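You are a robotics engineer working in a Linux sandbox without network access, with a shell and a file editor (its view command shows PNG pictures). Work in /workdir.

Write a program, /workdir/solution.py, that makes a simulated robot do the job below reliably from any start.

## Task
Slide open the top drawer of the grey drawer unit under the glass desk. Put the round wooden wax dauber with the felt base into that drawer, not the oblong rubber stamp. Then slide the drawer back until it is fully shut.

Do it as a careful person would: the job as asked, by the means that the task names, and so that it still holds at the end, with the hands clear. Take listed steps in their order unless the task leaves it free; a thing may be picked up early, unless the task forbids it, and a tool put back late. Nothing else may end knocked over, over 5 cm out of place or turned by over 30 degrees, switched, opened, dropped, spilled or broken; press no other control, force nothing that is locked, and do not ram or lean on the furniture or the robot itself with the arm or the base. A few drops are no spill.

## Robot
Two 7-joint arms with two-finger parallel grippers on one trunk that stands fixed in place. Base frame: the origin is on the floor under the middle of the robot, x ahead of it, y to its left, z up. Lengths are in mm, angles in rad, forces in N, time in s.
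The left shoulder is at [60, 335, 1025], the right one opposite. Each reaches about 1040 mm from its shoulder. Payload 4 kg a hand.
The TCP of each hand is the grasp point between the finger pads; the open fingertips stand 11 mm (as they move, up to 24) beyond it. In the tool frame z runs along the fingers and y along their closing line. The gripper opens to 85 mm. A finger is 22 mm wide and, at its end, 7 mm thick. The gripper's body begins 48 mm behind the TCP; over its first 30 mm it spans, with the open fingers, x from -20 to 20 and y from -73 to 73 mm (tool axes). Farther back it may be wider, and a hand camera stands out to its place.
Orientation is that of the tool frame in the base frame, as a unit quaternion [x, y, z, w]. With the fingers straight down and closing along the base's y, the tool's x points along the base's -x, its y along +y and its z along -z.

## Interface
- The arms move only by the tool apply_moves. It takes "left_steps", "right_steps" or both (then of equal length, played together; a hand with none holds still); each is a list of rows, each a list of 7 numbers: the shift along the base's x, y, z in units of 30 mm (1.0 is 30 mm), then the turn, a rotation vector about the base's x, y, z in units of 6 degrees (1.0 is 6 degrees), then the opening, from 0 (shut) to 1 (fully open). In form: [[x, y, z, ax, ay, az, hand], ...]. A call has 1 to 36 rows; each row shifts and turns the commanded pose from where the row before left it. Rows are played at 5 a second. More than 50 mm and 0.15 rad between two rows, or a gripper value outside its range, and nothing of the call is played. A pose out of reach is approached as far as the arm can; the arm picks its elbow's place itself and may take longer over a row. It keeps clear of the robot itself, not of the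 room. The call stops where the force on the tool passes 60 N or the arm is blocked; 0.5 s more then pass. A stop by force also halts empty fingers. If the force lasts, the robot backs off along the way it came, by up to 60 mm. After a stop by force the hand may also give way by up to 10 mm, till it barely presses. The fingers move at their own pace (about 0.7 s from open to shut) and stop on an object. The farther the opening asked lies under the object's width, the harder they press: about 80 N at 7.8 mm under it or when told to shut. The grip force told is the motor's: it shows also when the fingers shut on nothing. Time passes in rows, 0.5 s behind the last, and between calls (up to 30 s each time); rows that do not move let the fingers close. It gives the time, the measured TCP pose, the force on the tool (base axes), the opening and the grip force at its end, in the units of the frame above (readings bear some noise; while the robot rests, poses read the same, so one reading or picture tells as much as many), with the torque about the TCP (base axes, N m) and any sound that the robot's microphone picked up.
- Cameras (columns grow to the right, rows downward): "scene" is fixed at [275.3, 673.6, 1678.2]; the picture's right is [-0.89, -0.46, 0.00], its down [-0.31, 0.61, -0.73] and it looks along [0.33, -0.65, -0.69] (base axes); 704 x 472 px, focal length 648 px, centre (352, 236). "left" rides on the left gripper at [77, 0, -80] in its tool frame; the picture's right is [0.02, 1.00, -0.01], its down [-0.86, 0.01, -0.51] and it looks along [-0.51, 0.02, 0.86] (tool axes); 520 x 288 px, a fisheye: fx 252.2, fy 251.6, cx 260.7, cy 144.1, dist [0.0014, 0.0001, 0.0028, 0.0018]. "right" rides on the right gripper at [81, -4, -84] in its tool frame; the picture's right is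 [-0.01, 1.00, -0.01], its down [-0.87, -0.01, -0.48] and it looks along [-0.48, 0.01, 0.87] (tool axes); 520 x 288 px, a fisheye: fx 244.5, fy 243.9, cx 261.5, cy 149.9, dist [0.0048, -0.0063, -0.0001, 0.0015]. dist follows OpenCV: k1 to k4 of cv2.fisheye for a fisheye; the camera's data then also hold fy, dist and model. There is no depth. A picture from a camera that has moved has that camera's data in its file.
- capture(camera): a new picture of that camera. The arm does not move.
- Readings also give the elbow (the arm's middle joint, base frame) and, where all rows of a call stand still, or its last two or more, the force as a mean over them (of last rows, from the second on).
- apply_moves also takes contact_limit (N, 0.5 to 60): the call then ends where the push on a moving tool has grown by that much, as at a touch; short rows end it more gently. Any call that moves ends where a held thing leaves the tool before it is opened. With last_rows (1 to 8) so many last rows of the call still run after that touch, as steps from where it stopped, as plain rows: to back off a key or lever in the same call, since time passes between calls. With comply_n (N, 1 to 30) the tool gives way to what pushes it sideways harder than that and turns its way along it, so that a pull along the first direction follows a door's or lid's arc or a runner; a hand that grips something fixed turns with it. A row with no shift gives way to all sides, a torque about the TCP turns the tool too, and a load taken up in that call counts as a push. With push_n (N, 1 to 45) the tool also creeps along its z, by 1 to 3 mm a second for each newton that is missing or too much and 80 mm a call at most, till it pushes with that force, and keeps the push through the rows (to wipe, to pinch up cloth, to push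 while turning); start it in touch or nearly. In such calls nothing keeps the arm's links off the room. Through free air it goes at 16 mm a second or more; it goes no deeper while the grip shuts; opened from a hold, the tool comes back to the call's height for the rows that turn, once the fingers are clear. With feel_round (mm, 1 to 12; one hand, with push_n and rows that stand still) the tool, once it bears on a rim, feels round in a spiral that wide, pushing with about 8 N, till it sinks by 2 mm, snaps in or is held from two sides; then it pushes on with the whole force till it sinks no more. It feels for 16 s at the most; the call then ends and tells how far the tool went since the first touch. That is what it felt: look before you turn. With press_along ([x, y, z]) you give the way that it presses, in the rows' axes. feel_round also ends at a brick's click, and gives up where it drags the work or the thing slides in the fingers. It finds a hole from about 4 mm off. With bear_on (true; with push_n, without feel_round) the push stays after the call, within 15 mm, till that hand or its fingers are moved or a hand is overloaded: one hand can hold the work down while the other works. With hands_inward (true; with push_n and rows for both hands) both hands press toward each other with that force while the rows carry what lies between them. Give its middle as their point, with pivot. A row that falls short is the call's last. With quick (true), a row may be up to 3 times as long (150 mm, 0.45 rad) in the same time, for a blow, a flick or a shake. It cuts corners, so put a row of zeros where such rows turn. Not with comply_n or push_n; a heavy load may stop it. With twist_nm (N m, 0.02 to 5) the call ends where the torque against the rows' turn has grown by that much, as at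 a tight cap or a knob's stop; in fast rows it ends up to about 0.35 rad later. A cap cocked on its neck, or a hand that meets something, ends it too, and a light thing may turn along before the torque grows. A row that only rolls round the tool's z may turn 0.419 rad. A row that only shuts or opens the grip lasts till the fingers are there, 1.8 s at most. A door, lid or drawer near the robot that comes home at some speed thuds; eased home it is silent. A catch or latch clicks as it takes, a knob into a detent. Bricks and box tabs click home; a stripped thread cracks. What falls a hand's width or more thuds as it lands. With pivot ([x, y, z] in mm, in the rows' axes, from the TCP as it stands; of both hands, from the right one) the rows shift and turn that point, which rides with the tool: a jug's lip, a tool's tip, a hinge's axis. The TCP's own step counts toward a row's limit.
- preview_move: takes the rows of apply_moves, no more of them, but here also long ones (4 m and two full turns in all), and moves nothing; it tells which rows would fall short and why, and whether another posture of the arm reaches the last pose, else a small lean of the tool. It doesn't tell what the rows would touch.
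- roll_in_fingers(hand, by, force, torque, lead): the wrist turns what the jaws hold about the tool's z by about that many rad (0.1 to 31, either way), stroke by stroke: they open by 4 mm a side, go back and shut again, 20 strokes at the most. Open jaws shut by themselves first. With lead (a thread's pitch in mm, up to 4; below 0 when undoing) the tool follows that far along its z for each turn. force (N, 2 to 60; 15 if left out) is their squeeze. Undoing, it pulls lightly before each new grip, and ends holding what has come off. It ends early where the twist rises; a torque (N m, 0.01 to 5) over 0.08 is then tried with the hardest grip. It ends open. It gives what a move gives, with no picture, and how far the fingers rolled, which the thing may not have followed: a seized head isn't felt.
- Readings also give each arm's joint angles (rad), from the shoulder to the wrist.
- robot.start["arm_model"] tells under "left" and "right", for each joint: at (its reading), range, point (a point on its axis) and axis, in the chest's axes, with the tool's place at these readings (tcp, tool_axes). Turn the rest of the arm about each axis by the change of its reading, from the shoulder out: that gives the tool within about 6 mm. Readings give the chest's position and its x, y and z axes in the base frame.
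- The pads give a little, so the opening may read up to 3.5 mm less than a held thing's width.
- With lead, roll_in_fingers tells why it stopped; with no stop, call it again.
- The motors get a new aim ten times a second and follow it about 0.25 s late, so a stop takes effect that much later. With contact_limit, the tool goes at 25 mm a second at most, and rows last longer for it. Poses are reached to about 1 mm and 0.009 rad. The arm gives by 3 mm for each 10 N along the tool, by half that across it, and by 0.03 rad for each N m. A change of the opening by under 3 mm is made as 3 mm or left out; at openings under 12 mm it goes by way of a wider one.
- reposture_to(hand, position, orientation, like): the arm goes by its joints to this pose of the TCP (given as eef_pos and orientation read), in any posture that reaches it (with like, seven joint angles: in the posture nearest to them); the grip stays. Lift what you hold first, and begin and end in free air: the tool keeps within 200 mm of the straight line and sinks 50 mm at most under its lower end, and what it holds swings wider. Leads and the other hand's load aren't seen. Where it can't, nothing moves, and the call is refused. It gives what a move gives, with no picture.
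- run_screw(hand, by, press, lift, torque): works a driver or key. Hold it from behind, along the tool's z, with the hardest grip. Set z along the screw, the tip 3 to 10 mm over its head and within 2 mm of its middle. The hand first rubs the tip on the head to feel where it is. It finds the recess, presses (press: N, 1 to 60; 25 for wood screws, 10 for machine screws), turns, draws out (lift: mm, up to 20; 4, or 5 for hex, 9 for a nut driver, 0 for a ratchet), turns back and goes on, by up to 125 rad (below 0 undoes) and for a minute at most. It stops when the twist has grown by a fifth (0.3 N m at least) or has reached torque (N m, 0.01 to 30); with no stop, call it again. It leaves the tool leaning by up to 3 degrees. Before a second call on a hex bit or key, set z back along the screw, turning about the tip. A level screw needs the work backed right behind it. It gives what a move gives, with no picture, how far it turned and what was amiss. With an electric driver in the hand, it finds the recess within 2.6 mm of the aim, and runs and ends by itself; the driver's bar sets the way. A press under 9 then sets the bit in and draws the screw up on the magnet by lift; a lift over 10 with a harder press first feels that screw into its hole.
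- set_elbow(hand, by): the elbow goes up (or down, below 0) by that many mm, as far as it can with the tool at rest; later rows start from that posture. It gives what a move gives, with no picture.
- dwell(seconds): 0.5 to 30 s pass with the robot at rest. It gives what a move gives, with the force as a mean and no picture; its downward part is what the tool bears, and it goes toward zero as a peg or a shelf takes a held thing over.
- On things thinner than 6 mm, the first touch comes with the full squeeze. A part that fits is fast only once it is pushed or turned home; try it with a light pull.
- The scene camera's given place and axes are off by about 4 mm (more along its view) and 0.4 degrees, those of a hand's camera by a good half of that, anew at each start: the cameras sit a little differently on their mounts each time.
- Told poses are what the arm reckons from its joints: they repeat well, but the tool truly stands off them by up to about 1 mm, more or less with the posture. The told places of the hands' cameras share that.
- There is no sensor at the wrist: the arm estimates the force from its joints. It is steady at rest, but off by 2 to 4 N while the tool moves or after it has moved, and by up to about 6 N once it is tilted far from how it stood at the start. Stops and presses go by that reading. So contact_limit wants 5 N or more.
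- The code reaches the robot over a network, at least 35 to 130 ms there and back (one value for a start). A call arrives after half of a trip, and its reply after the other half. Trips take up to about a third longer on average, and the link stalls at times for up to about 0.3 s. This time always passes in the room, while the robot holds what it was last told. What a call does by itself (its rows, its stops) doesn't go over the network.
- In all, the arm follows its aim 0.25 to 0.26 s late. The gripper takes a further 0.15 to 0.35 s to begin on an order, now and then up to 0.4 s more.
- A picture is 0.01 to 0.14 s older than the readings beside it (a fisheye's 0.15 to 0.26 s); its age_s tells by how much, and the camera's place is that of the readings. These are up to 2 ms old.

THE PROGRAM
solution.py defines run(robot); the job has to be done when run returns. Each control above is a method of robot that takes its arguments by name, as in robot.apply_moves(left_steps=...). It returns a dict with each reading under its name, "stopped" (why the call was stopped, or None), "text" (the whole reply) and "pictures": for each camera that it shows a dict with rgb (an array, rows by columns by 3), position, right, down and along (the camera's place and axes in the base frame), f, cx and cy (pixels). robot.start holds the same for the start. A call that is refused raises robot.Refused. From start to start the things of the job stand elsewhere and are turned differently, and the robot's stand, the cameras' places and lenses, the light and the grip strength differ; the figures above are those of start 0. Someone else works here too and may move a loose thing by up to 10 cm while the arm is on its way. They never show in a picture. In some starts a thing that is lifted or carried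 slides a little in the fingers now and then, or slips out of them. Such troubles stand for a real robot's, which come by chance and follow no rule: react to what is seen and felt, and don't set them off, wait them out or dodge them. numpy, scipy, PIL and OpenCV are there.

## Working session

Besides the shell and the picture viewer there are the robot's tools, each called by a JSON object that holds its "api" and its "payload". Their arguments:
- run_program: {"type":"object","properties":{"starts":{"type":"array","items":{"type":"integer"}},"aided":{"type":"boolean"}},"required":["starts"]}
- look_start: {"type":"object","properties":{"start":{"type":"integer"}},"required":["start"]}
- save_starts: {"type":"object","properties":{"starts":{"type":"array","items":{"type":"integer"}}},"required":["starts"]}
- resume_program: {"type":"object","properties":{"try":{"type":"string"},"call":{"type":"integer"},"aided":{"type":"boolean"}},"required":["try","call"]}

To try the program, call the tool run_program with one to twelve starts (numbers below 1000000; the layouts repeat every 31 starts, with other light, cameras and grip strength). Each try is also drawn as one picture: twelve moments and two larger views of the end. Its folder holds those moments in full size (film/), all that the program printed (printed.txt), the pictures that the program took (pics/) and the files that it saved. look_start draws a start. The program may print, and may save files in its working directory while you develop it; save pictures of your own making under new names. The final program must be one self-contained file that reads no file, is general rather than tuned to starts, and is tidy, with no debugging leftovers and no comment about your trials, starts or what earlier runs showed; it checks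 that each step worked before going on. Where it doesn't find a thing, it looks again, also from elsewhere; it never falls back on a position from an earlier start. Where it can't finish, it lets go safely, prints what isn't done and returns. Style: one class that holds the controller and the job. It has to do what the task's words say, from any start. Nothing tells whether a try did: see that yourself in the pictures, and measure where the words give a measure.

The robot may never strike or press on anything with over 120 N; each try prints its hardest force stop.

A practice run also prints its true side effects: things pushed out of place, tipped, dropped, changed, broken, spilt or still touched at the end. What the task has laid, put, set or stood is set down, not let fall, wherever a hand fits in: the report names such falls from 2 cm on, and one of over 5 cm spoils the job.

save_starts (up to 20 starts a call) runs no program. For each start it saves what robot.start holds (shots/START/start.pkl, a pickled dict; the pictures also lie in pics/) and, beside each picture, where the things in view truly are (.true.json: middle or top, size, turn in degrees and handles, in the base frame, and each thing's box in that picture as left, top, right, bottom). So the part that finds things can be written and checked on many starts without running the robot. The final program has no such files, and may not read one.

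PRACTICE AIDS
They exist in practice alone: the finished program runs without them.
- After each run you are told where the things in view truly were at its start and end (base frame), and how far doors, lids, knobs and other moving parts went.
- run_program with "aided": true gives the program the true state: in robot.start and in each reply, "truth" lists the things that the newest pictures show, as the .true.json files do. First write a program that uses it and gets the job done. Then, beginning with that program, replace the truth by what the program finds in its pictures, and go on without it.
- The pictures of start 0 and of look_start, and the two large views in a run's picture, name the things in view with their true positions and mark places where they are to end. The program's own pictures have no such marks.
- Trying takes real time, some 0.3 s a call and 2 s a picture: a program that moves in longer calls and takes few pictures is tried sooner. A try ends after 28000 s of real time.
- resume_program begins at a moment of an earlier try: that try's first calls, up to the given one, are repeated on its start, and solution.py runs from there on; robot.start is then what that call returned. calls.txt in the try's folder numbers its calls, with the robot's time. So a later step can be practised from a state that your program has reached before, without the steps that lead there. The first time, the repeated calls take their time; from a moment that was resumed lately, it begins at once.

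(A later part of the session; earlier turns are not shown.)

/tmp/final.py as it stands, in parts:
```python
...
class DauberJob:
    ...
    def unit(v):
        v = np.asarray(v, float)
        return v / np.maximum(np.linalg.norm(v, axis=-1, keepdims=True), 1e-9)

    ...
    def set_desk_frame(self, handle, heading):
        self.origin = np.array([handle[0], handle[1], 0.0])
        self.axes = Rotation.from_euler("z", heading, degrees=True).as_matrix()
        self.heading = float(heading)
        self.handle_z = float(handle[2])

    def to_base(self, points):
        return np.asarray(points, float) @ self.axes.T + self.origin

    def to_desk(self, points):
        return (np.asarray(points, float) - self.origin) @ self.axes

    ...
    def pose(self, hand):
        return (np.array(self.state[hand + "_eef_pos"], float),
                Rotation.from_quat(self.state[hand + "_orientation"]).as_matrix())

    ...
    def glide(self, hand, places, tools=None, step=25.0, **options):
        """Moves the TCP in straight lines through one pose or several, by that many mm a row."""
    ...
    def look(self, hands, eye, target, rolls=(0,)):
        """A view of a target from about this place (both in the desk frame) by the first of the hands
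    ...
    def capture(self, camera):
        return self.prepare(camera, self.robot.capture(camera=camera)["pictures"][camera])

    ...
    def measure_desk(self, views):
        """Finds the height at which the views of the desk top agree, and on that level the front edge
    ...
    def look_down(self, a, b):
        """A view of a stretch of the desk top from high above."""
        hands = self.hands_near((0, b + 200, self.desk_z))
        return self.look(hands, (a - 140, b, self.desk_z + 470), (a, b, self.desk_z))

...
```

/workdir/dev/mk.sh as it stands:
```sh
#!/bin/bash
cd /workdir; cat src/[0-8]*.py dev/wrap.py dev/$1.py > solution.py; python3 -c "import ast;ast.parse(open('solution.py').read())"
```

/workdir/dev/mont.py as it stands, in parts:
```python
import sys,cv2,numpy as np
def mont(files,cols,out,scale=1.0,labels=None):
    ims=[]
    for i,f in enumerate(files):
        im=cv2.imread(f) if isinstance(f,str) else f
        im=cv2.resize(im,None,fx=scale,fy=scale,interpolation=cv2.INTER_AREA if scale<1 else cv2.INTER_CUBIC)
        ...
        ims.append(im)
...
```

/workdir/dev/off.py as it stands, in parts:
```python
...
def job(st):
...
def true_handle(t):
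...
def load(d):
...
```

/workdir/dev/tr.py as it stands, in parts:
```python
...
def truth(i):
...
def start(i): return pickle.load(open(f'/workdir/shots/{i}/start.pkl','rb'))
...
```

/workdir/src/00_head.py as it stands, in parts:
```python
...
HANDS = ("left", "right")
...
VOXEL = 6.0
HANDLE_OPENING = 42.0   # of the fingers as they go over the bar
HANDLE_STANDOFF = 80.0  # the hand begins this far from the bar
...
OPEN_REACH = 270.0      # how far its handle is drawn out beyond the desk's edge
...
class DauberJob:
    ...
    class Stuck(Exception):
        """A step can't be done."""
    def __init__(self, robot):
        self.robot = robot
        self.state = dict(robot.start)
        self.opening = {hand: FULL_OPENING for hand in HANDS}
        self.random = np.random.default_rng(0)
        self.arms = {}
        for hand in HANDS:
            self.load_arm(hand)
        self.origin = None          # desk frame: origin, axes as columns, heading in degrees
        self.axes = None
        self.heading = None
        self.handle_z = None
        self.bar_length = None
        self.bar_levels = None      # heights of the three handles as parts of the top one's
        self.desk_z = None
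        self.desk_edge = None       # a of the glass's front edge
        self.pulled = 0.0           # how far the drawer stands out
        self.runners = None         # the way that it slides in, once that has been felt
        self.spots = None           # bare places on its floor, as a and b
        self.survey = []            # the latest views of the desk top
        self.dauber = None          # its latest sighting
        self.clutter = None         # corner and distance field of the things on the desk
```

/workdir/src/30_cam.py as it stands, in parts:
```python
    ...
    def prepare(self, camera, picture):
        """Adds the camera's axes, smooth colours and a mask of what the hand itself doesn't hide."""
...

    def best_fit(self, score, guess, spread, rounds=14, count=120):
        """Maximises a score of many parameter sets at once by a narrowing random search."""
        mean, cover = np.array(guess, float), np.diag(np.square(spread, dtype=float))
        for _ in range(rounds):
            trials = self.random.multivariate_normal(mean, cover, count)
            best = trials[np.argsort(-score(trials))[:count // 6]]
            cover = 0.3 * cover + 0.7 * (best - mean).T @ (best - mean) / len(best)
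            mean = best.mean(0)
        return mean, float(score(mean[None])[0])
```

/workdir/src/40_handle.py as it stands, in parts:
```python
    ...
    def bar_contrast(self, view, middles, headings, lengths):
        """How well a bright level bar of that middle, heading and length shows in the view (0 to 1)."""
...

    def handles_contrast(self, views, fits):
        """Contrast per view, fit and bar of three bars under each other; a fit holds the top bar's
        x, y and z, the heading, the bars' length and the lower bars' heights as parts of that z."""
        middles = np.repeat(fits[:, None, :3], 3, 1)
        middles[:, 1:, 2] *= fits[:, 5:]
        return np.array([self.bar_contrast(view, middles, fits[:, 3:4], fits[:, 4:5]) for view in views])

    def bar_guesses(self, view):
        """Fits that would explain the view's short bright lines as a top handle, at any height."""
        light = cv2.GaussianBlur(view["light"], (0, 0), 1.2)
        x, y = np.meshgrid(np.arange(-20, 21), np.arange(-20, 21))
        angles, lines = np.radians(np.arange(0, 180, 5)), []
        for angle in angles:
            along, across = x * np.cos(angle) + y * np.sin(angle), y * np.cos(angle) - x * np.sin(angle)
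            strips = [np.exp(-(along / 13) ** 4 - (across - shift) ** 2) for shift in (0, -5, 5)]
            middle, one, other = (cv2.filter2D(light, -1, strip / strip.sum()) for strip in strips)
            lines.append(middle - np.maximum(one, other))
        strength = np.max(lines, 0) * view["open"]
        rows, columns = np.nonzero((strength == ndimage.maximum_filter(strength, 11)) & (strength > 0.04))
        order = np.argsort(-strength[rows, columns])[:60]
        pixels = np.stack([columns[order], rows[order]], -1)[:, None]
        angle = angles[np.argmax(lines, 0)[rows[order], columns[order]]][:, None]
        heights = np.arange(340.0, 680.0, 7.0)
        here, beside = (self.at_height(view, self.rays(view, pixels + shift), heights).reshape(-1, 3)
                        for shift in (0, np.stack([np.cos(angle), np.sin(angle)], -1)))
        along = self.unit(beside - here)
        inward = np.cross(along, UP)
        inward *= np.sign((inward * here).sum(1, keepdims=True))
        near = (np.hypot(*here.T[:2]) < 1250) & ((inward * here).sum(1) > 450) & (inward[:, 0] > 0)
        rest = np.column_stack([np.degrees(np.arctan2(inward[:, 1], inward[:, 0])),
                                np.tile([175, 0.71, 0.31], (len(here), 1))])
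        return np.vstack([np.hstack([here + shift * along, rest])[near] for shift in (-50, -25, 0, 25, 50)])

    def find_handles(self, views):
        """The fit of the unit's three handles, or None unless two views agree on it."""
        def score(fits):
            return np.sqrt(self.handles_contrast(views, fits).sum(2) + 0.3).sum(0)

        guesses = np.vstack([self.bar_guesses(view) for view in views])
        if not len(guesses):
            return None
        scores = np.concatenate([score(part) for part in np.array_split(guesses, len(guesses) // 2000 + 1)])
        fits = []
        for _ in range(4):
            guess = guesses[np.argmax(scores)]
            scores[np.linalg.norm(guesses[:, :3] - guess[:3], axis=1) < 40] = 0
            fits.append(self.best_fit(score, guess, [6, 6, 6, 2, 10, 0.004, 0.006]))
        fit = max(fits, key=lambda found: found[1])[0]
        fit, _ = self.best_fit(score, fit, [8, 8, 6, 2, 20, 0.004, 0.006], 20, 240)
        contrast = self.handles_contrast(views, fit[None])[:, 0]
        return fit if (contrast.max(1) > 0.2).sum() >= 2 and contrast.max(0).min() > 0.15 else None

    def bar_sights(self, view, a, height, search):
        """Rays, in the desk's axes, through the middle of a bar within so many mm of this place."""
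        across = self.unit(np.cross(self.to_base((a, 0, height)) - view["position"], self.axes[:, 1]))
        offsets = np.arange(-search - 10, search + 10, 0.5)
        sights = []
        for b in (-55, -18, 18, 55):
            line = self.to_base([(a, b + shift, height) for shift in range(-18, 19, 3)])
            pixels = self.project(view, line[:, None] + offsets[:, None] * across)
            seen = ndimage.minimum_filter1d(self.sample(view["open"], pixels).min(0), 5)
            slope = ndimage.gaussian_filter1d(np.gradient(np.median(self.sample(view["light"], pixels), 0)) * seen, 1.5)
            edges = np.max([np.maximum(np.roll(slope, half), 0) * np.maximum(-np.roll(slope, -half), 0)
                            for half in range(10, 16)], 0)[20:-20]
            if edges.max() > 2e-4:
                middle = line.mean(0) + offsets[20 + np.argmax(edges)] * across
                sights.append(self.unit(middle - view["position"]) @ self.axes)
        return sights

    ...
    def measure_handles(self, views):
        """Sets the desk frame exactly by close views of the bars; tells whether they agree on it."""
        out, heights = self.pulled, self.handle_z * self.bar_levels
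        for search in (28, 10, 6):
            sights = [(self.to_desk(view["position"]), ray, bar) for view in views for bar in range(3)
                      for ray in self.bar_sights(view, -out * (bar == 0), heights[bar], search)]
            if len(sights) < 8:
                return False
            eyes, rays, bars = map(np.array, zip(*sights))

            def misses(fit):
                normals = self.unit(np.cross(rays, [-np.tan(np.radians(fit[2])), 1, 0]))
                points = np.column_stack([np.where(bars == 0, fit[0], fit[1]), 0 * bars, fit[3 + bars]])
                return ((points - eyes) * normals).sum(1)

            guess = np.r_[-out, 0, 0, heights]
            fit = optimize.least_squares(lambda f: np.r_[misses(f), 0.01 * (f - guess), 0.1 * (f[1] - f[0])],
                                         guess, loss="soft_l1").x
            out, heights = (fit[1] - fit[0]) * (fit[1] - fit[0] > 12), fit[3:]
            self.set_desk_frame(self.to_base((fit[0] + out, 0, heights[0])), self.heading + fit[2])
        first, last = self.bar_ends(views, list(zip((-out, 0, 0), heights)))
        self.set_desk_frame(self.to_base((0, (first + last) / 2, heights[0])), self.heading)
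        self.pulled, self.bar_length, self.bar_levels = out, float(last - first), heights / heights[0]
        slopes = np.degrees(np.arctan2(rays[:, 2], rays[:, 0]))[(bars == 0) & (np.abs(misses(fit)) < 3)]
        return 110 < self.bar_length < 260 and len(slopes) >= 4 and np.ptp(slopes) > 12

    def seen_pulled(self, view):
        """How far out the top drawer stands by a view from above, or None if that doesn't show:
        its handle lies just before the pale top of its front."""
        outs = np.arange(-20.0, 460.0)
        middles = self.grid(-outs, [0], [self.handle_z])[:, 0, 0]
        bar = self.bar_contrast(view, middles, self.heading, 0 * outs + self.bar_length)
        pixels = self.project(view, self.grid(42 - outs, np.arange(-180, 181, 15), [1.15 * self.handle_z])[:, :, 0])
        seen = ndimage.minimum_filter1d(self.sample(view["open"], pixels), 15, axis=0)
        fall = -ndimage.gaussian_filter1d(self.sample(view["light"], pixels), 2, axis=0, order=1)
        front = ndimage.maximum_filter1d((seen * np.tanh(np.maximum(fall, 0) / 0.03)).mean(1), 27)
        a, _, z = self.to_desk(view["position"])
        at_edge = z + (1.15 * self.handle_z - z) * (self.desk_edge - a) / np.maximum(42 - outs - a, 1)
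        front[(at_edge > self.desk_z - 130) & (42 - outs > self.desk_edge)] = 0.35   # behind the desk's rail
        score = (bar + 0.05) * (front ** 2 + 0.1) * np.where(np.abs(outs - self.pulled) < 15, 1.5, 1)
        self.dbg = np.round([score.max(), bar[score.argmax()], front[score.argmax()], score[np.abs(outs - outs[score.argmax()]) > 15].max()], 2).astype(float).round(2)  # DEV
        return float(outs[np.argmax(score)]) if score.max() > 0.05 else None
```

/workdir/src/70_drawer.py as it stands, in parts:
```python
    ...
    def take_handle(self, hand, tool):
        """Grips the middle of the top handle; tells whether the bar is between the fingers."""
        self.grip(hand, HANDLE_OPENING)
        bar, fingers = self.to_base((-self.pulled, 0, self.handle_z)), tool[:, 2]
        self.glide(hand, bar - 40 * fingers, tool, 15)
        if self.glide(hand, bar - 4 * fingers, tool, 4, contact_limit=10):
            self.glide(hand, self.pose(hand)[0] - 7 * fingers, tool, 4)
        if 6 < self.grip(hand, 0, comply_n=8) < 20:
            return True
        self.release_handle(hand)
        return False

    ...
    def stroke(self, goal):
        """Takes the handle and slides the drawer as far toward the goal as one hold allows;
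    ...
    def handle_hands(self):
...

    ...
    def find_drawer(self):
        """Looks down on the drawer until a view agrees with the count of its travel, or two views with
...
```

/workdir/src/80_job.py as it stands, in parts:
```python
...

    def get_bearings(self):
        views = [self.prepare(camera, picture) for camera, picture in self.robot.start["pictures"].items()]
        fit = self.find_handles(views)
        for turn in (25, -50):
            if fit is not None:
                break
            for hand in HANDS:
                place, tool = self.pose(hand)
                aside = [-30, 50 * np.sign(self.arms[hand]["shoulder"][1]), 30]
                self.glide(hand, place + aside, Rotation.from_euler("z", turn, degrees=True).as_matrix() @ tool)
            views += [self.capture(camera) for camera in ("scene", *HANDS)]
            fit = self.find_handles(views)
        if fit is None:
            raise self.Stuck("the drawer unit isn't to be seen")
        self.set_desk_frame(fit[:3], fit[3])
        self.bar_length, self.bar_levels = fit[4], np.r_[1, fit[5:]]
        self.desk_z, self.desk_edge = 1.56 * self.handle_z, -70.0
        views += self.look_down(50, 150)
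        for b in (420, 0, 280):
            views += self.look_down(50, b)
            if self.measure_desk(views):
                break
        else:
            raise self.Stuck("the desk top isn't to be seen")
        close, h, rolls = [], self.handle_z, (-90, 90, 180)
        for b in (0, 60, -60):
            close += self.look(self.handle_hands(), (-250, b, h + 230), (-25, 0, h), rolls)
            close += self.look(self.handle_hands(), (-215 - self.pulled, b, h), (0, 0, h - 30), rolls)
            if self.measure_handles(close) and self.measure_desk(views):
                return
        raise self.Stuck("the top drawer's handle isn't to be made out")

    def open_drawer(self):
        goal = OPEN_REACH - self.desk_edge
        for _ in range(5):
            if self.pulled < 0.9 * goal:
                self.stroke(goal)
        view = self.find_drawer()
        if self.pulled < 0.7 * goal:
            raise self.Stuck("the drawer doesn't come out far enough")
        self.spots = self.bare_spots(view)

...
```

View /workdir/dev/o.png

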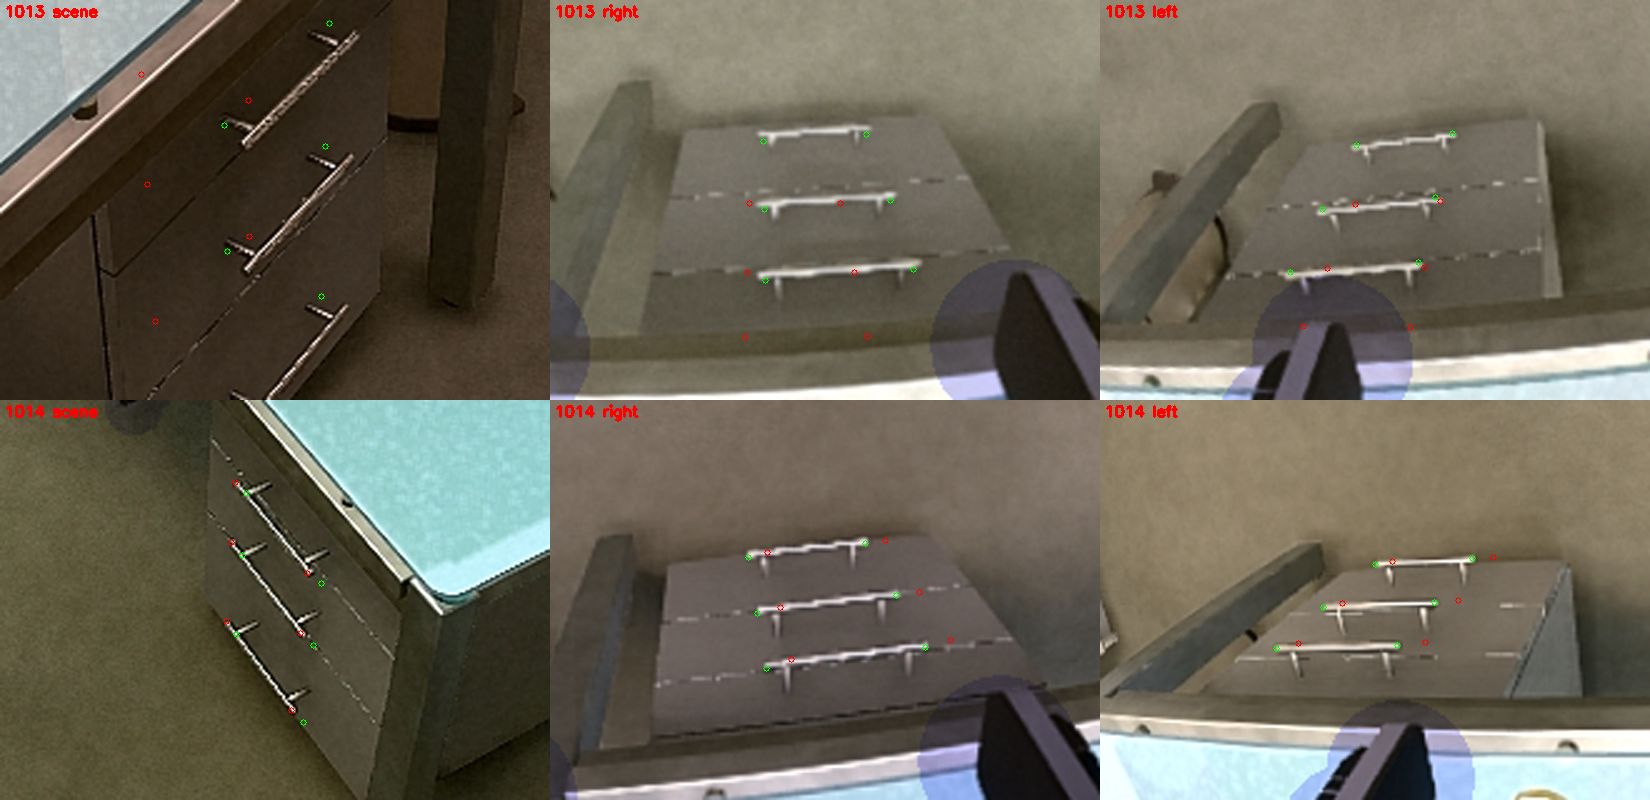

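```bash
cd /workdir && cp -r src /tmp/src_011 && python3 - <<'EOF'
p='src/40_handle.py'; s=open(p).read()
old=s[s.index("    def handles_contrast("):s.index("    def bar_guesses(")]
s=s.replace(old,'''    def handles_contrast(self, view, fits):
        """Contrast of each of three bars under each other for each fit, which holds the top bar's x, y
        and z, the heading and the bars' length."""
        middles = np.repeat(fits[:, None, :3], 3, 1)
        middles[..., 2] *= BAR_LEVELS
        return self.bar_contrast(view, middles, fits[:, 3:4], fits[:, 4:5])

''')
s=s.replace('''        rest = np.column_stack([np.degrees(np.arctan2(inward[:, 1], inward[:, 0])),
                                np.tile([175, 0.71, 0.31], (len(here), 1))])
''','''        rest = np.column_stack([np.degrees(np.arctan2(inward[:, 1], inward[:, 0])), np.full(len(here), 175)])
''')
old=s[s.index("    def find_handles("):s.index("    def bar_sights(")]
s=s.replace(old,'''    def fit_handles(self, view):
        """The fits for which this view shows all three bars."""
        def score(fits):
            return np.sqrt(self.handles_contrast(view, fits) + 0.05).sum(1)

        guesses, fits = self.bar_guesses(view), []
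        scores = score(guesses)
        for _ in range(min(len(guesses), 3)):
            guess = guesses[np.argmax(scores)]
            scores[np.linalg.norm(guesses[:, :3] - guess[:3], axis=1) < 60] = 0
            fits.append(self.best_fit(score, guess, [8, 8, 6, 2, 15]))
        return [fit for fit in fits if self.handles_contrast(view, fit[None]).min() > 0.25]

    def find_handles(self, views):
        """Sets the desk frame roughly, if one view shows all three handles and another bears that out
        within the error of the cameras' mounts; tells whether they do."""
        def support(fit):
            inward = [np.cos(np.radians(fit[3])), np.sin(np.radians(fit[3])), 0, 0, 0]
            shifted = fit + np.outer(np.arange(-45, 46, 3), inward)
            return np.sort([self.handles_contrast(view, shifted).sum(1).max() for view in views])

        fits = [fit for view in views for fit in self.fit_handles(view) if len(views) > 1 and support(fit)[-2] > 0.6]
        self.dbg = [(fit.round(), support(fit).astype(float).round(1)) for fit in fits]  # DEV
        if fits:
            best = max(fits, key=lambda fit: support(fit).sum())
            *middle, heading, self.bar_length = np.median([fit for fit in fits if np.abs(fit - best).max() < 50], 0)
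            self.set_desk_frame(middle, heading)
        return bool(fits)

''')
open(p,'w').write(s)
p='src/30_cam.py'; s=open(p).read()
s=s.replace("rounds=14, count=120","rounds=18, count=150").replace("return mean, float(score(mean[None])[0])","return mean")
open(p,'w').write(s)
p='src/00_head.py'; s=open(p).read()
s=s.replace("HANDLE_OPENING = 42.0 ","BAR_LEVELS = np.array([1.0, 0.712, 0.31])   # rough heights of the unit's handles as parts of the top one's\nHANDLE_OPENING = 42.0 ")
open(p,'w').write(s)
EOF
cat > dev/t_h4.py <<'EOF'
from off import *
import os
from multiprocessing import Pool
def one(i):
    st=start(i);t=truth(i);j=job(st);H,hd=true_handle(t)
    V=[j.prepare(c,p) for c,p in st['pictures'].items()]
    t0=time.time();ok=j.find_handles(V)
    if not ok: return i,None
    return i,dict(e=-j.to_desk(H)+[0,0,j.handle_z],dh=j.heading-hd,dbg=j.dbg,t=time.time()-t0,H=H)
if __name__=='__main__':
    ids=[int(x) for x in sys.argv[1:]] or sorted(int(x) for x in os.listdir('/workdir/shots'))
    with Pool(2) as p: R=dict(p.map(one,ids))
    for i,r in R.items():
        if r is None: print(i,None)
        elif np.linalg.norm(r['e'])>20 or abs(r['dh'])>3 or any(np.linalg.norm(f[:3]-r['H'])>70 for f,s in r['dbg']): print(i,r['e'].round(),round(r['dh'],1),[((f[:3]-r['H']).tolist(),s.tolist()) for f,s in r['dbg']])
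    E=np.array([np.r_[r['e'],r['dh'],r['t'],len(r['dbg']),max(s[-2] for f,s in r['dbg'])] for r in R.values() if r]);print(len(E),'\n',np.percentile(E,[0,10,50,90,100],axis=0))
EOF
cd dev; OMP_NUM_THREADS=1 OPENBLAS_NUM_THREADS=1 python3 t_h4.py
```

```text
5 [-0.  2. -4.] -0.2 [([2.0, 13.0, -7.0], [1.4, 1.8, 2.7]), ([116.0, 60.0, -61.0], [0.1, 0.9, 1.6]), ([115.0, 107.0, -52.0], [0.1, 0.8, 1.7]), ([0.0, 2.0, 3.0], [1.8, 2.1, 2.5]), ([-3.0, -8.0, -4.0], [1.9, 1.9, 2.3])]
7 [ 3. -2. -1.] -1.3 [([20.0, -16.0, -8.0], [1.6, 2.0, 2.6]), ([0.0, 2.0, -1.0], [1.8, 2.2, 2.5]), ([3.0, -2.0, 5.0], [2.0, 2.3, 2.5]), ([233.0, -293.0, -26.0], [0.6, 0.9, 1.2])]
12 [ 1. 19.  8.] 6.6 [([-1.0, -10.0, 5.0], [1.8, 2.0, 2.4]), ([-5.0, 15.0, 4.0], [1.7, 2.0, 2.5]), ([-10.0, -15.0, 8.0], [1.5, 2.2, 2.4]), ([1.0, 18.0, 4.0], [1.5, 2.1, 2.5]), ([1.0, 19.0, 8.0], [1.7, 2.3, 2.3])]
17 [ 1. -6.  1.] -1.5 [([-2.0, -11.0, 1.0], [1.5, 2.0, 2.7]), ([-3.0, 59.0, -2.0], [1.2, 1.3, 1.7]), ([1.0, -6.0, -5.0], [1.8, 2.1, 2.3]), ([3.0, -1.0, 1.0], [1.6, 2.1, 2.2]), ([10.0, -79.0, -3.0], [0.8, 1.1, 1.4])]
18 [-1.  0.  2.] 0.6 [([-9.0, 3.0, 3.0], [2.2, 2.3, 2.8]), ([46.0, 84.0, -30.0], [0.4, 0.7, 2.2]), ([-2.0, -2.0, 1.0], [2.5, 2.7, 2.7]), ([1.0, -55.0, 0.0], [2.2, 2.4, 2.6]), ([-1.0, -17.0, 1.0], [2.2, 2.6, 2.6]), ([1.0, 24.0, 4.0], [1.9, 2.3, 2.4])]
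26 [-7.  4.  7.] -2.0 [([-13.0, -8.0, 8.0], [1.3, 2.1, 2.5]), ([-20.0, -1.0, 7.0], [1.6, 1.8, 2.8]), ([-2.0, 1.0, 5.0], [1.5, 2.3, 2.4]), ([-11.0, -48.0, 234.0], [0.5, 0.6, 2.1]), ([-5.0, 0.0, 77.0], [0.6, 0.7, 2.2]), ([-22.0, 15.0, 70.0], [0.6, 0.6, 2.3])]
27 [ 4.  1. -4.] -2.4 [([1.0, -3.0, 0.0], [1.6, 1.9, 2.1]), ([4.0, -4.0, -22.0], [1.5, 1.6, 1.9]), ([4.0, 5.0, -4.0], [1.7, 1.7, 2.1]), ([239.0, -100.0, -46.0], [0.6, 0.7, 1.5]), ([8.0, -9.0, -2.0], [1.5, 1.8, 2.0]), ([8.0, 11.0, -4.0], [1.9, 2.1, 2.2])]
35 [31. 70. -7.] 15.1 [([1.0, -4.0, -1.0], [1.3, 2.3, 2.8]), ([-2.0, -2.0, 3.0], [1.4, 2.4, 2.4]), ([7.0, -1.0, -2.0], [1.5, 2.3, 2.5]), ([8.0, 76.0, -7.0], [2.2, 2.3, 2.4])]
41 [ 5.  3. -2.] 0.3 [([6.0, 6.0, -3.0], [1.7, 2.4, 2.8]), ([-4.0, 4.0, -2.0], [2.1, 2.1, 2.4]), ([86.0, 127.0, -38.0], [0.4, 0.6, 1.6]), ([1.0, 6.0, 3.0], [2.0, 2.1, 2.6])]
1011 [ 4.  1. -8.] 0.4 [([8.0, 8.0, -8.0], [1.1, 1.6, 2.6]), ([6.0, -7.0, -8.0], [1.4, 1.9, 2.6]), ([-4.0, -12.0, -4.0], [1.2, 2.1, 2.5]), ([200.0, -61.0, -13.0], [0.0, 0.8, 1.4]), ([1.0, 18.0, -10.0], [1.7, 1.8, 1.8])]
1016 [ 6. -1. -3.] -0.4 [([1.0, 8.0, -2.0], [1.7, 2.3, 2.6]), ([-4.0, 6.0, 0.0], [1.6, 2.4, 2.4]), ([116.0, 317.0, -42.0], [0.1, 0.6, 1.7]), ([8.0, 1.0, -3.0], [1.9, 2.0, 2.1]), ([8.0, 1.0, -4.0], [1.9, 2.0, 2.0])]
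1017 [-2.  2.  1.] 0.6 [([-5.0, 4.0, 3.0], [1.4, 2.3, 2.6]), ([2.0, 0.0, -2.0], [1.4, 2.3, 2.5]), ([74.0, -51.0, -21.0], [0.1, 0.8, 2.0])]
60 
 [[-11.29 -15.01  -8.32  -2.4    3.39   2.     1.5 ]
 [ -7.02  -4.6   -5.36  -1.45   3.45   2.     1.9 ]
 [  1.31   0.93  -0.91  -0.1    3.73   4.     2.3 ]
 [  7.18   6.21   4.02   1.26   4.02   5.1    2.5 ]
 [ 30.71  70.46   8.65  15.09   4.22   6.     2.7 ]]
```

```bash
cd /workdir && python3 - <<'EOF'
p='src/40_handle.py'; s=open(p).read()
s=s.replace("return np.sqrt(self.handles_contrast(view, fits) + 0.05).sum(1)","return np.sqrt(self.handles_contrast(view, fits) + 0.05).sum(1) - ((fits[:, 4] - 175) / 70) ** 4")
s=s.replace("support(fit)[-2] > 0.6","support(fit)[-2] > 1")
open(p,'w').write(s)
EOF
cd dev; OMP_NUM_THREADS=1 OPENBLAS_NUM_THREADS=1 python3 t_h4.py
cat > t_h6.py <<'EOF'
from off import *
for d in sorted(glob.glob('/workdir/runs/01[01]_*')):
    j,V,t,L,n=load(d)
    S=[v for v in V if v['tag']=='start']; G=[v for v in V if v['tag']=='get_bearings'];C=G[-2:]
    j.bar_levels=BAR_LEVELS
    ok=j.find_handles(S);f0=np.r_[j.origin[:2],j.handle_z,j.heading]
    ok2=j.measure_handles(C);f1=np.r_[j.origin[:2],j.handle_z,j.heading]
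    mid=j.to_base(np.c_[[-j.pulled,0,0],[0,0,0],j.handle_z*j.bar_levels])
    print(n,ok,ok2,(f1-f0).round(1),round(j.pulled),j.bar_length,j.bar_levels.round(3).tolist(),[j.bar_contrast(v,mid,j.heading,np.full(3,j.bar_length)) for v in C],[(f[:4]-f1).round() for f in j.fit_handles(C[0])][:1])
EOF
python3 t_h6.py
```

```text
0 [20.  7. -1.] -2.0 [([21.0, 5.0, -1.0], [1.3, 2.1, 2.7]), ([24.0, 19.0, -9.0], [1.3, 2.0, 2.7]), ([-1.0, 3.0, -1.0], [1.5, 2.5, 2.5])]
17 [ 0. -4. -2.] -1.6 [([-2.0, -11.0, 1.0], [1.5, 2.0, 2.7]), ([-1.0, 12.0, -4.0], [2.0, 2.1, 2.5]), ([1.0, -6.0, -5.0], [1.8, 2.1, 2.3]), ([3.0, -1.0, 0.0], [1.6, 2.1, 2.2]), ([11.0, -79.0, -3.0], [0.9, 1.1, 1.4])]
26 [-8. 10.  8.] -3.3 [([-13.0, -8.0, 8.0], [1.3, 2.1, 2.5]), ([-28.0, 3.0, 8.0], [1.3, 1.6, 2.7]), ([-2.0, 1.0, 5.0], [1.5, 2.3, 2.4])]
60 
 [[-13.17 -10.09  -8.32  -3.34   3.58   2.     1.5 ]
 [ -4.23  -5.06  -5.18  -1.57   3.68   2.     1.9 ]
 [  0.81   0.78  -1.25  -0.17   3.96   4.     2.3 ]
 [  6.77   6.21   4.28   0.79   4.18   5.     2.5 ]
 [ 20.03  10.46   8.85   2.13   4.38   6.     2.7 ]]
1 True True [-4.5 -0.5  0.2 -0.1] 0 164.0 [1.0, 0.714, 0.305] [array([0.54, 0.41, 0.39], dtype=float32), array([0.53, 0.62, 0.  ], dtype=float32)] [array([ 4.,  3.,  2., -4.])]
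10 True True [ 6.2 -5.   2.3  0.8] 0 166.0 [1.0, 0.711, 0.311] [array([0.9 , 0.75, 0.37], dtype=float32), array([0.77, 0.75, 0.  ], dtype=float32)] [array([ 1.,  1., -0., -3.])]
20 True True [2.7 0.2 0.  0.9] 0 193.0 [1.0, 0.714, 0.317] [array([0.86, 0.65, 0.75], dtype=float32), array([0.41, 0.84, 0.  ], dtype=float32)] [array([ 4., 17., -4., -2.])]
21 True True [ 3.3  3.7 -0.2  0.5] 0 191.0 [1.0, 0.711, 0.302] [array([0.99, 0.91, 0.84], dtype=float32), array([0.59, 0.96, 0.  ], dtype=float32)] [array([-0.,  1.,  1., -0.])]
22 True True [-2.8 -2.2  5.1 -0.3] 0 174.0 [1.0, 0.72, 0.324] [array([0.65, 0.6 , 0.51], dtype=float32), array([0.65, 0.82, 0.  ], dtype=float32)] [array([ 0.,  5., -3.,  0.])]
26 True True [11.6 -2.  -5.3  4.2] 0 170.0 [1.0, 0.717, 0.309] [array([0.85, 0.54, 0.57], dtype=float32), array([0.97, 0.96, 0.  ], dtype=float32)] [array([-2.,  1.,  4.,  3.])]
4 True True [-4.7  3.8  0.5 -0.3] 0 186.0 [1.0, 0.709, 0.301] [array([0.95, 0.7 , 0.57], dtype=float32), array([0.78, 0.85, 0.  ], dtype=float32)] [array([ 1.,  0., -0., -0.])]
9 True True [-1.9  5.4 -3.8  1.7] 0 185.0 [1.0, 0.71, 0.3] [array([0.42, 0.53, 0.45], dtype=float32), array([0.56, 0.51, 0.  ], dtype=float32)] [array([ 0., -3.,  2.,  0.])]
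64 True False [-12.2   2.2   8.3   1.4] 0 167.0 [1.0, 0.712, 0.312] [array([0.96, 0.54, 0.54], dtype=float32), array([0.  , 0.84, 0.  ], dtype=float32)] [array([ 7., -2., -8., -2.])]
65 True True [-6.6 -0.2  3.4  1.5] 0 176.0 [1.0, 0.719, 0.318] [array([0.85, 0.75, 0.69], dtype=float32), array([0.68, 0.92, 0.  ], dtype=float32)] [array([ 2.,  3., -1.,  3.])]
67 True True [-1.4  1.6 -5.   0.9] 0 161.0 [1.0, 0.719, 0.298] [array([0.83, 0.64, 0.42], dtype=float32), array([0.48, 0.76, 0.  ], dtype=float32)] [array([122., -29.,  33.,   2.])]
69 True True [-2.8 -4.5  2.1  1. ] 0 171.0 [1.0, 0.719, 0.312] [array([0.68, 0.53, 0.42], dtype=float32), array([0.6 , 0.73, 0.  ], dtype=float32)] [array([ 1.,  4.,  2., -3.])]
73 True True [  0.3 -11.3  -3.4   0.2] 0 164.0 [1.0, 0.72, 0.315] [array([0.95, 0.76, 0.6 ], dtype=float32), array([0.92, 0.83, 0.  ], dtype=float32)] [array([-3.,  2.,  3., -3.])]
76 True True [ 3.5 -1.3 -6.9  0.5] 0 183.0 [1.0, 0.71, 0.298] [array([0.92, 0.83, 0.77], dtype=float32), array([0.73, 0.95, 0.  ], dtype=float32)] [array([-2., -1.,  4.,  2.])]
77 True True [-3.9  2.   0.7  0.5] 0 190.0 [1.0, 0.719, 0.317] [array([0.9 , 0.61, 0.51], dtype=float32), array([0.87, 0.75, 0.  ], dtype=float32)] [array([-1., 17., -1., -3.])]
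78 True True [ 2.4 -6.  -5.9  0.4] 0 196.0 [1.0, 0.71, 0.307] [array([0.9 , 0.83, 0.71], dtype=float32), array([0.97, 0.95, 0.  ], dtype=float32)] [array([ 2., -1., -0., -1.])]
79 True True [1.7 0.  0.5 2.7] 0 170.0 [1.0, 0.708, 0.303] [array([0.96, 0.8 , 0.74], dtype=float32), array([0.86, 0.96, 0.  ], dtype=float32)] [array([ 2.,  0., -2., -1.])]
80 True True [ 0.5  2.  -3.8  1.3] 0 194.0 [1.0, 0.708, 0.296] [array([0.8 , 0.62, 0.67], dtype=float32), array([0.76, 0.79, 0.  ], dtype=float32)] [array([-5., -4.,  2.,  0.])]
87 True True [-7.   4.8  1.5  0.3] 0 169.0 [1.0, 0.729, 0.347] [array([0.75, 0.45, 0.45], dtype=float32), array([0.41, 0.77, 0.  ], dtype=float32)] [array([ 8., -2., -5., -3.])]
89 True True [-0.2 -3.5  3.7  0. ] 0 171.0 [1.0, 0.713, 0.306] [array([0.86, 0.64, 0.61], dtype=float32), array([0.65, 0.85, 0.  ], dtype=float32)] [array([ 3.,  1., -2., -2.])]
```

```bash
cd /workdir && python3 - <<'EOF'
p='src/40_handle.py'; s=open(p).read()
s=s.replace("out, heights = self.pulled, self.handle_z * self.bar_levels","out, heights = 0.0, self.handle_z * BAR_LEVELS")
old=s[s.index("        self.pulled, self.bar_length, self.bar_levels ="):s.index("    def seen_pulled(")]
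s=s.replace(old,'''        self.pulled, self.bar_length, top = out, float(last - first), self.to_base((-out, 0, heights[0]))
        slopes = [self.unit(top - view["position"])[2] for view in views
                  if self.bar_contrast(view, top, self.heading, self.bar_length) > 0.25]
        return (130 < self.bar_length < 230 and len(slopes) > 1 and np.ptp(slopes) > 0.25
                and np.abs(heights / heights[0] - BAR_LEVELS).max() < 0.07)

''')
s=s.replace('"""Sets the desk frame exactly by close views of the bars; tells whether they agree on it."""','''"""Sets the desk frame exactly by close views of the bars; tells whether the top one then shows
        in its place from two directions."""''')
open(p,'w').write(s)
p='src/00_head.py'; s=open(p).read()
s=s.replace("        self.bar_levels = None      # heights of the three handles as parts of the top one's\n","")
s=s.replace("        self.origin = None ","        self.overview = [self.prepare(*shot) for shot in robot.start[\"pictures\"].items()]\n        self.origin = None ")
open(p,'w').write(s)
p='src/70_drawer.py'; s=open(p).read()
s=s.replace('''        self.glide(hand, bar - 40 * fingers, tool, 15)
''','')
open(p,'w').write(s)
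p='src/80_job.py'; s=open(p).read()
old=s[s.index("    def get_bearings("):s.index("        view = self.find_drawer()")]
s=s.replace(old,'''    def get_bearings(self):
        """Finds the drawer unit and the desk top, and then the top handle exactly."""
        turns = [25, -50, 25]
        while not self.find_handles(self.overview):
            if not turns:
                raise self.Stuck("the drawer unit isn't to be seen")
            turn = Rotation.from_euler("z", turns.pop(), degrees=True).as_matrix()
            for hand in HANDS:
                place, tool = self.pose(hand)
                self.glide(hand, place + [-20, 40 * np.sign(self.arms[hand]["shoulder"][1]), 20], turn @ tool)
            self.overview += [self.capture(camera) for camera in ("scene", *HANDS)]
        self.desk_z, self.desk_edge = 1.56 * self.handle_z, -70.0
        self.overview += self.look_down(50, 150)
        for b in (420, 0, 280):
            self.overview += self.look_down(50, b)
            if self.measure_desk(self.overview):
                return self.locate_handle()
        raise self.Stuck("the desk top isn't to be seen")

    def locate_handle(self):
        """Measures the top handle from close by, from above and from the front."""
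        close, rolls = [], (-90, 90, 180)
        for b in (0, 60, -60, 0):
            close += self.look(self.handle_hands(), (-250, b, self.handle_z + 230), (-25, 0, self.handle_z), rolls)
            close += self.look(self.handle_hands(), (-215, b, self.handle_z), (0, 0, self.handle_z - 15), rolls)
            if self.measure_handles(close) and self.measure_desk(self.overview):
                return
            self.pulled = 0.0
            self.find_handles(self.overview + close)
            self.measure_desk(self.overview)
        raise self.Stuck("the top drawer's handle isn't to be made out")

    def open_drawer(self):
        goal = OPEN_REACH - self.desk_edge
        for _ in range(5):
            self.stroke(goal)
            if self.pulled > 0.9 * goal:
                break
            if self.pulled < 25:
                self.locate_handle()
''')
open(p,'w').write(s)
EOF
cd dev; sed -i 's/j.bar_levels=BAR_LEVELS/j.bar_levels=BAR_LEVELS/; s/,\[j.bar_contrast.*$/)/' t_h6.py; python3 t_h6.py | cut -c1-60; cd ..; bash dev/mk.sh full
```

```text
1 True True [-4.5 -0.5  0.2 -0.1] 0 164.0 [1.0, 0.712, 0.31]
10 True True [ 6.2 -5.   2.3  0.8] 0 166.0 [1.0, 0.712, 0.31
20 True True [2.7 0.2 0.  0.9] 0 193.0 [1.0, 0.712, 0.31]
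21 True True [ 3.3  3.7 -0.2  0.5] 0 191.0 [1.0, 0.712, 0.31
22 True True [-2.8 -2.2  5.1 -0.3] 0 174.0 [1.0, 0.712, 0.31
26 True True [11.6 -2.  -5.3  4.2] 0 170.0 [1.0, 0.712, 0.31
4 True True [-4.7  3.8  0.5 -0.3] 0 186.0 [1.0, 0.712, 0.31]
9 True True [-1.9  5.4 -3.8  1.7] 0 185.0 [1.0, 0.712, 0.31]
64 True False [-12.2   2.2   8.3   1.4] 0 167.0 [1.0, 0.712,
65 True True [-6.6 -0.2  3.4  1.5] 0 176.0 [1.0, 0.712, 0.31
67 True True [-1.4  1.6 -5.   0.9] 0 161.0 [1.0, 0.712, 0.31
69 True True [-2.8 -4.5  2.1  1. ] 0 171.0 [1.0, 0.712, 0.31
73 True True [  0.3 -11.3  -3.4   0.2] 0 164.0 [1.0, 0.712, 
76 True True [ 3.5 -1.3 -6.9  0.5] 0 183.0 [1.0, 0.712, 0.31
77 True True [-3.9  2.   0.7  0.5] 0 190.0 [1.0, 0.712, 0.31
78 True True [ 2.4 -6.  -5.9  0.4] 0 196.0 [1.0, 0.712, 0.31
79 True True [1.7 0.  0.5 2.7] 0 170.0 [1.0, 0.712, 0.31]
80 True True [ 0.5  2.  -3.8  1.3] 0 194.0 [1.0, 0.712, 0.31
87 True True [-7.   4.8  1.5  0.3] 0 169.0 [1.0, 0.712, 0.31
89 True True [-0.2 -3.5  3.7  0. ] 0 171.0 [1.0, 0.712, 0.31
```

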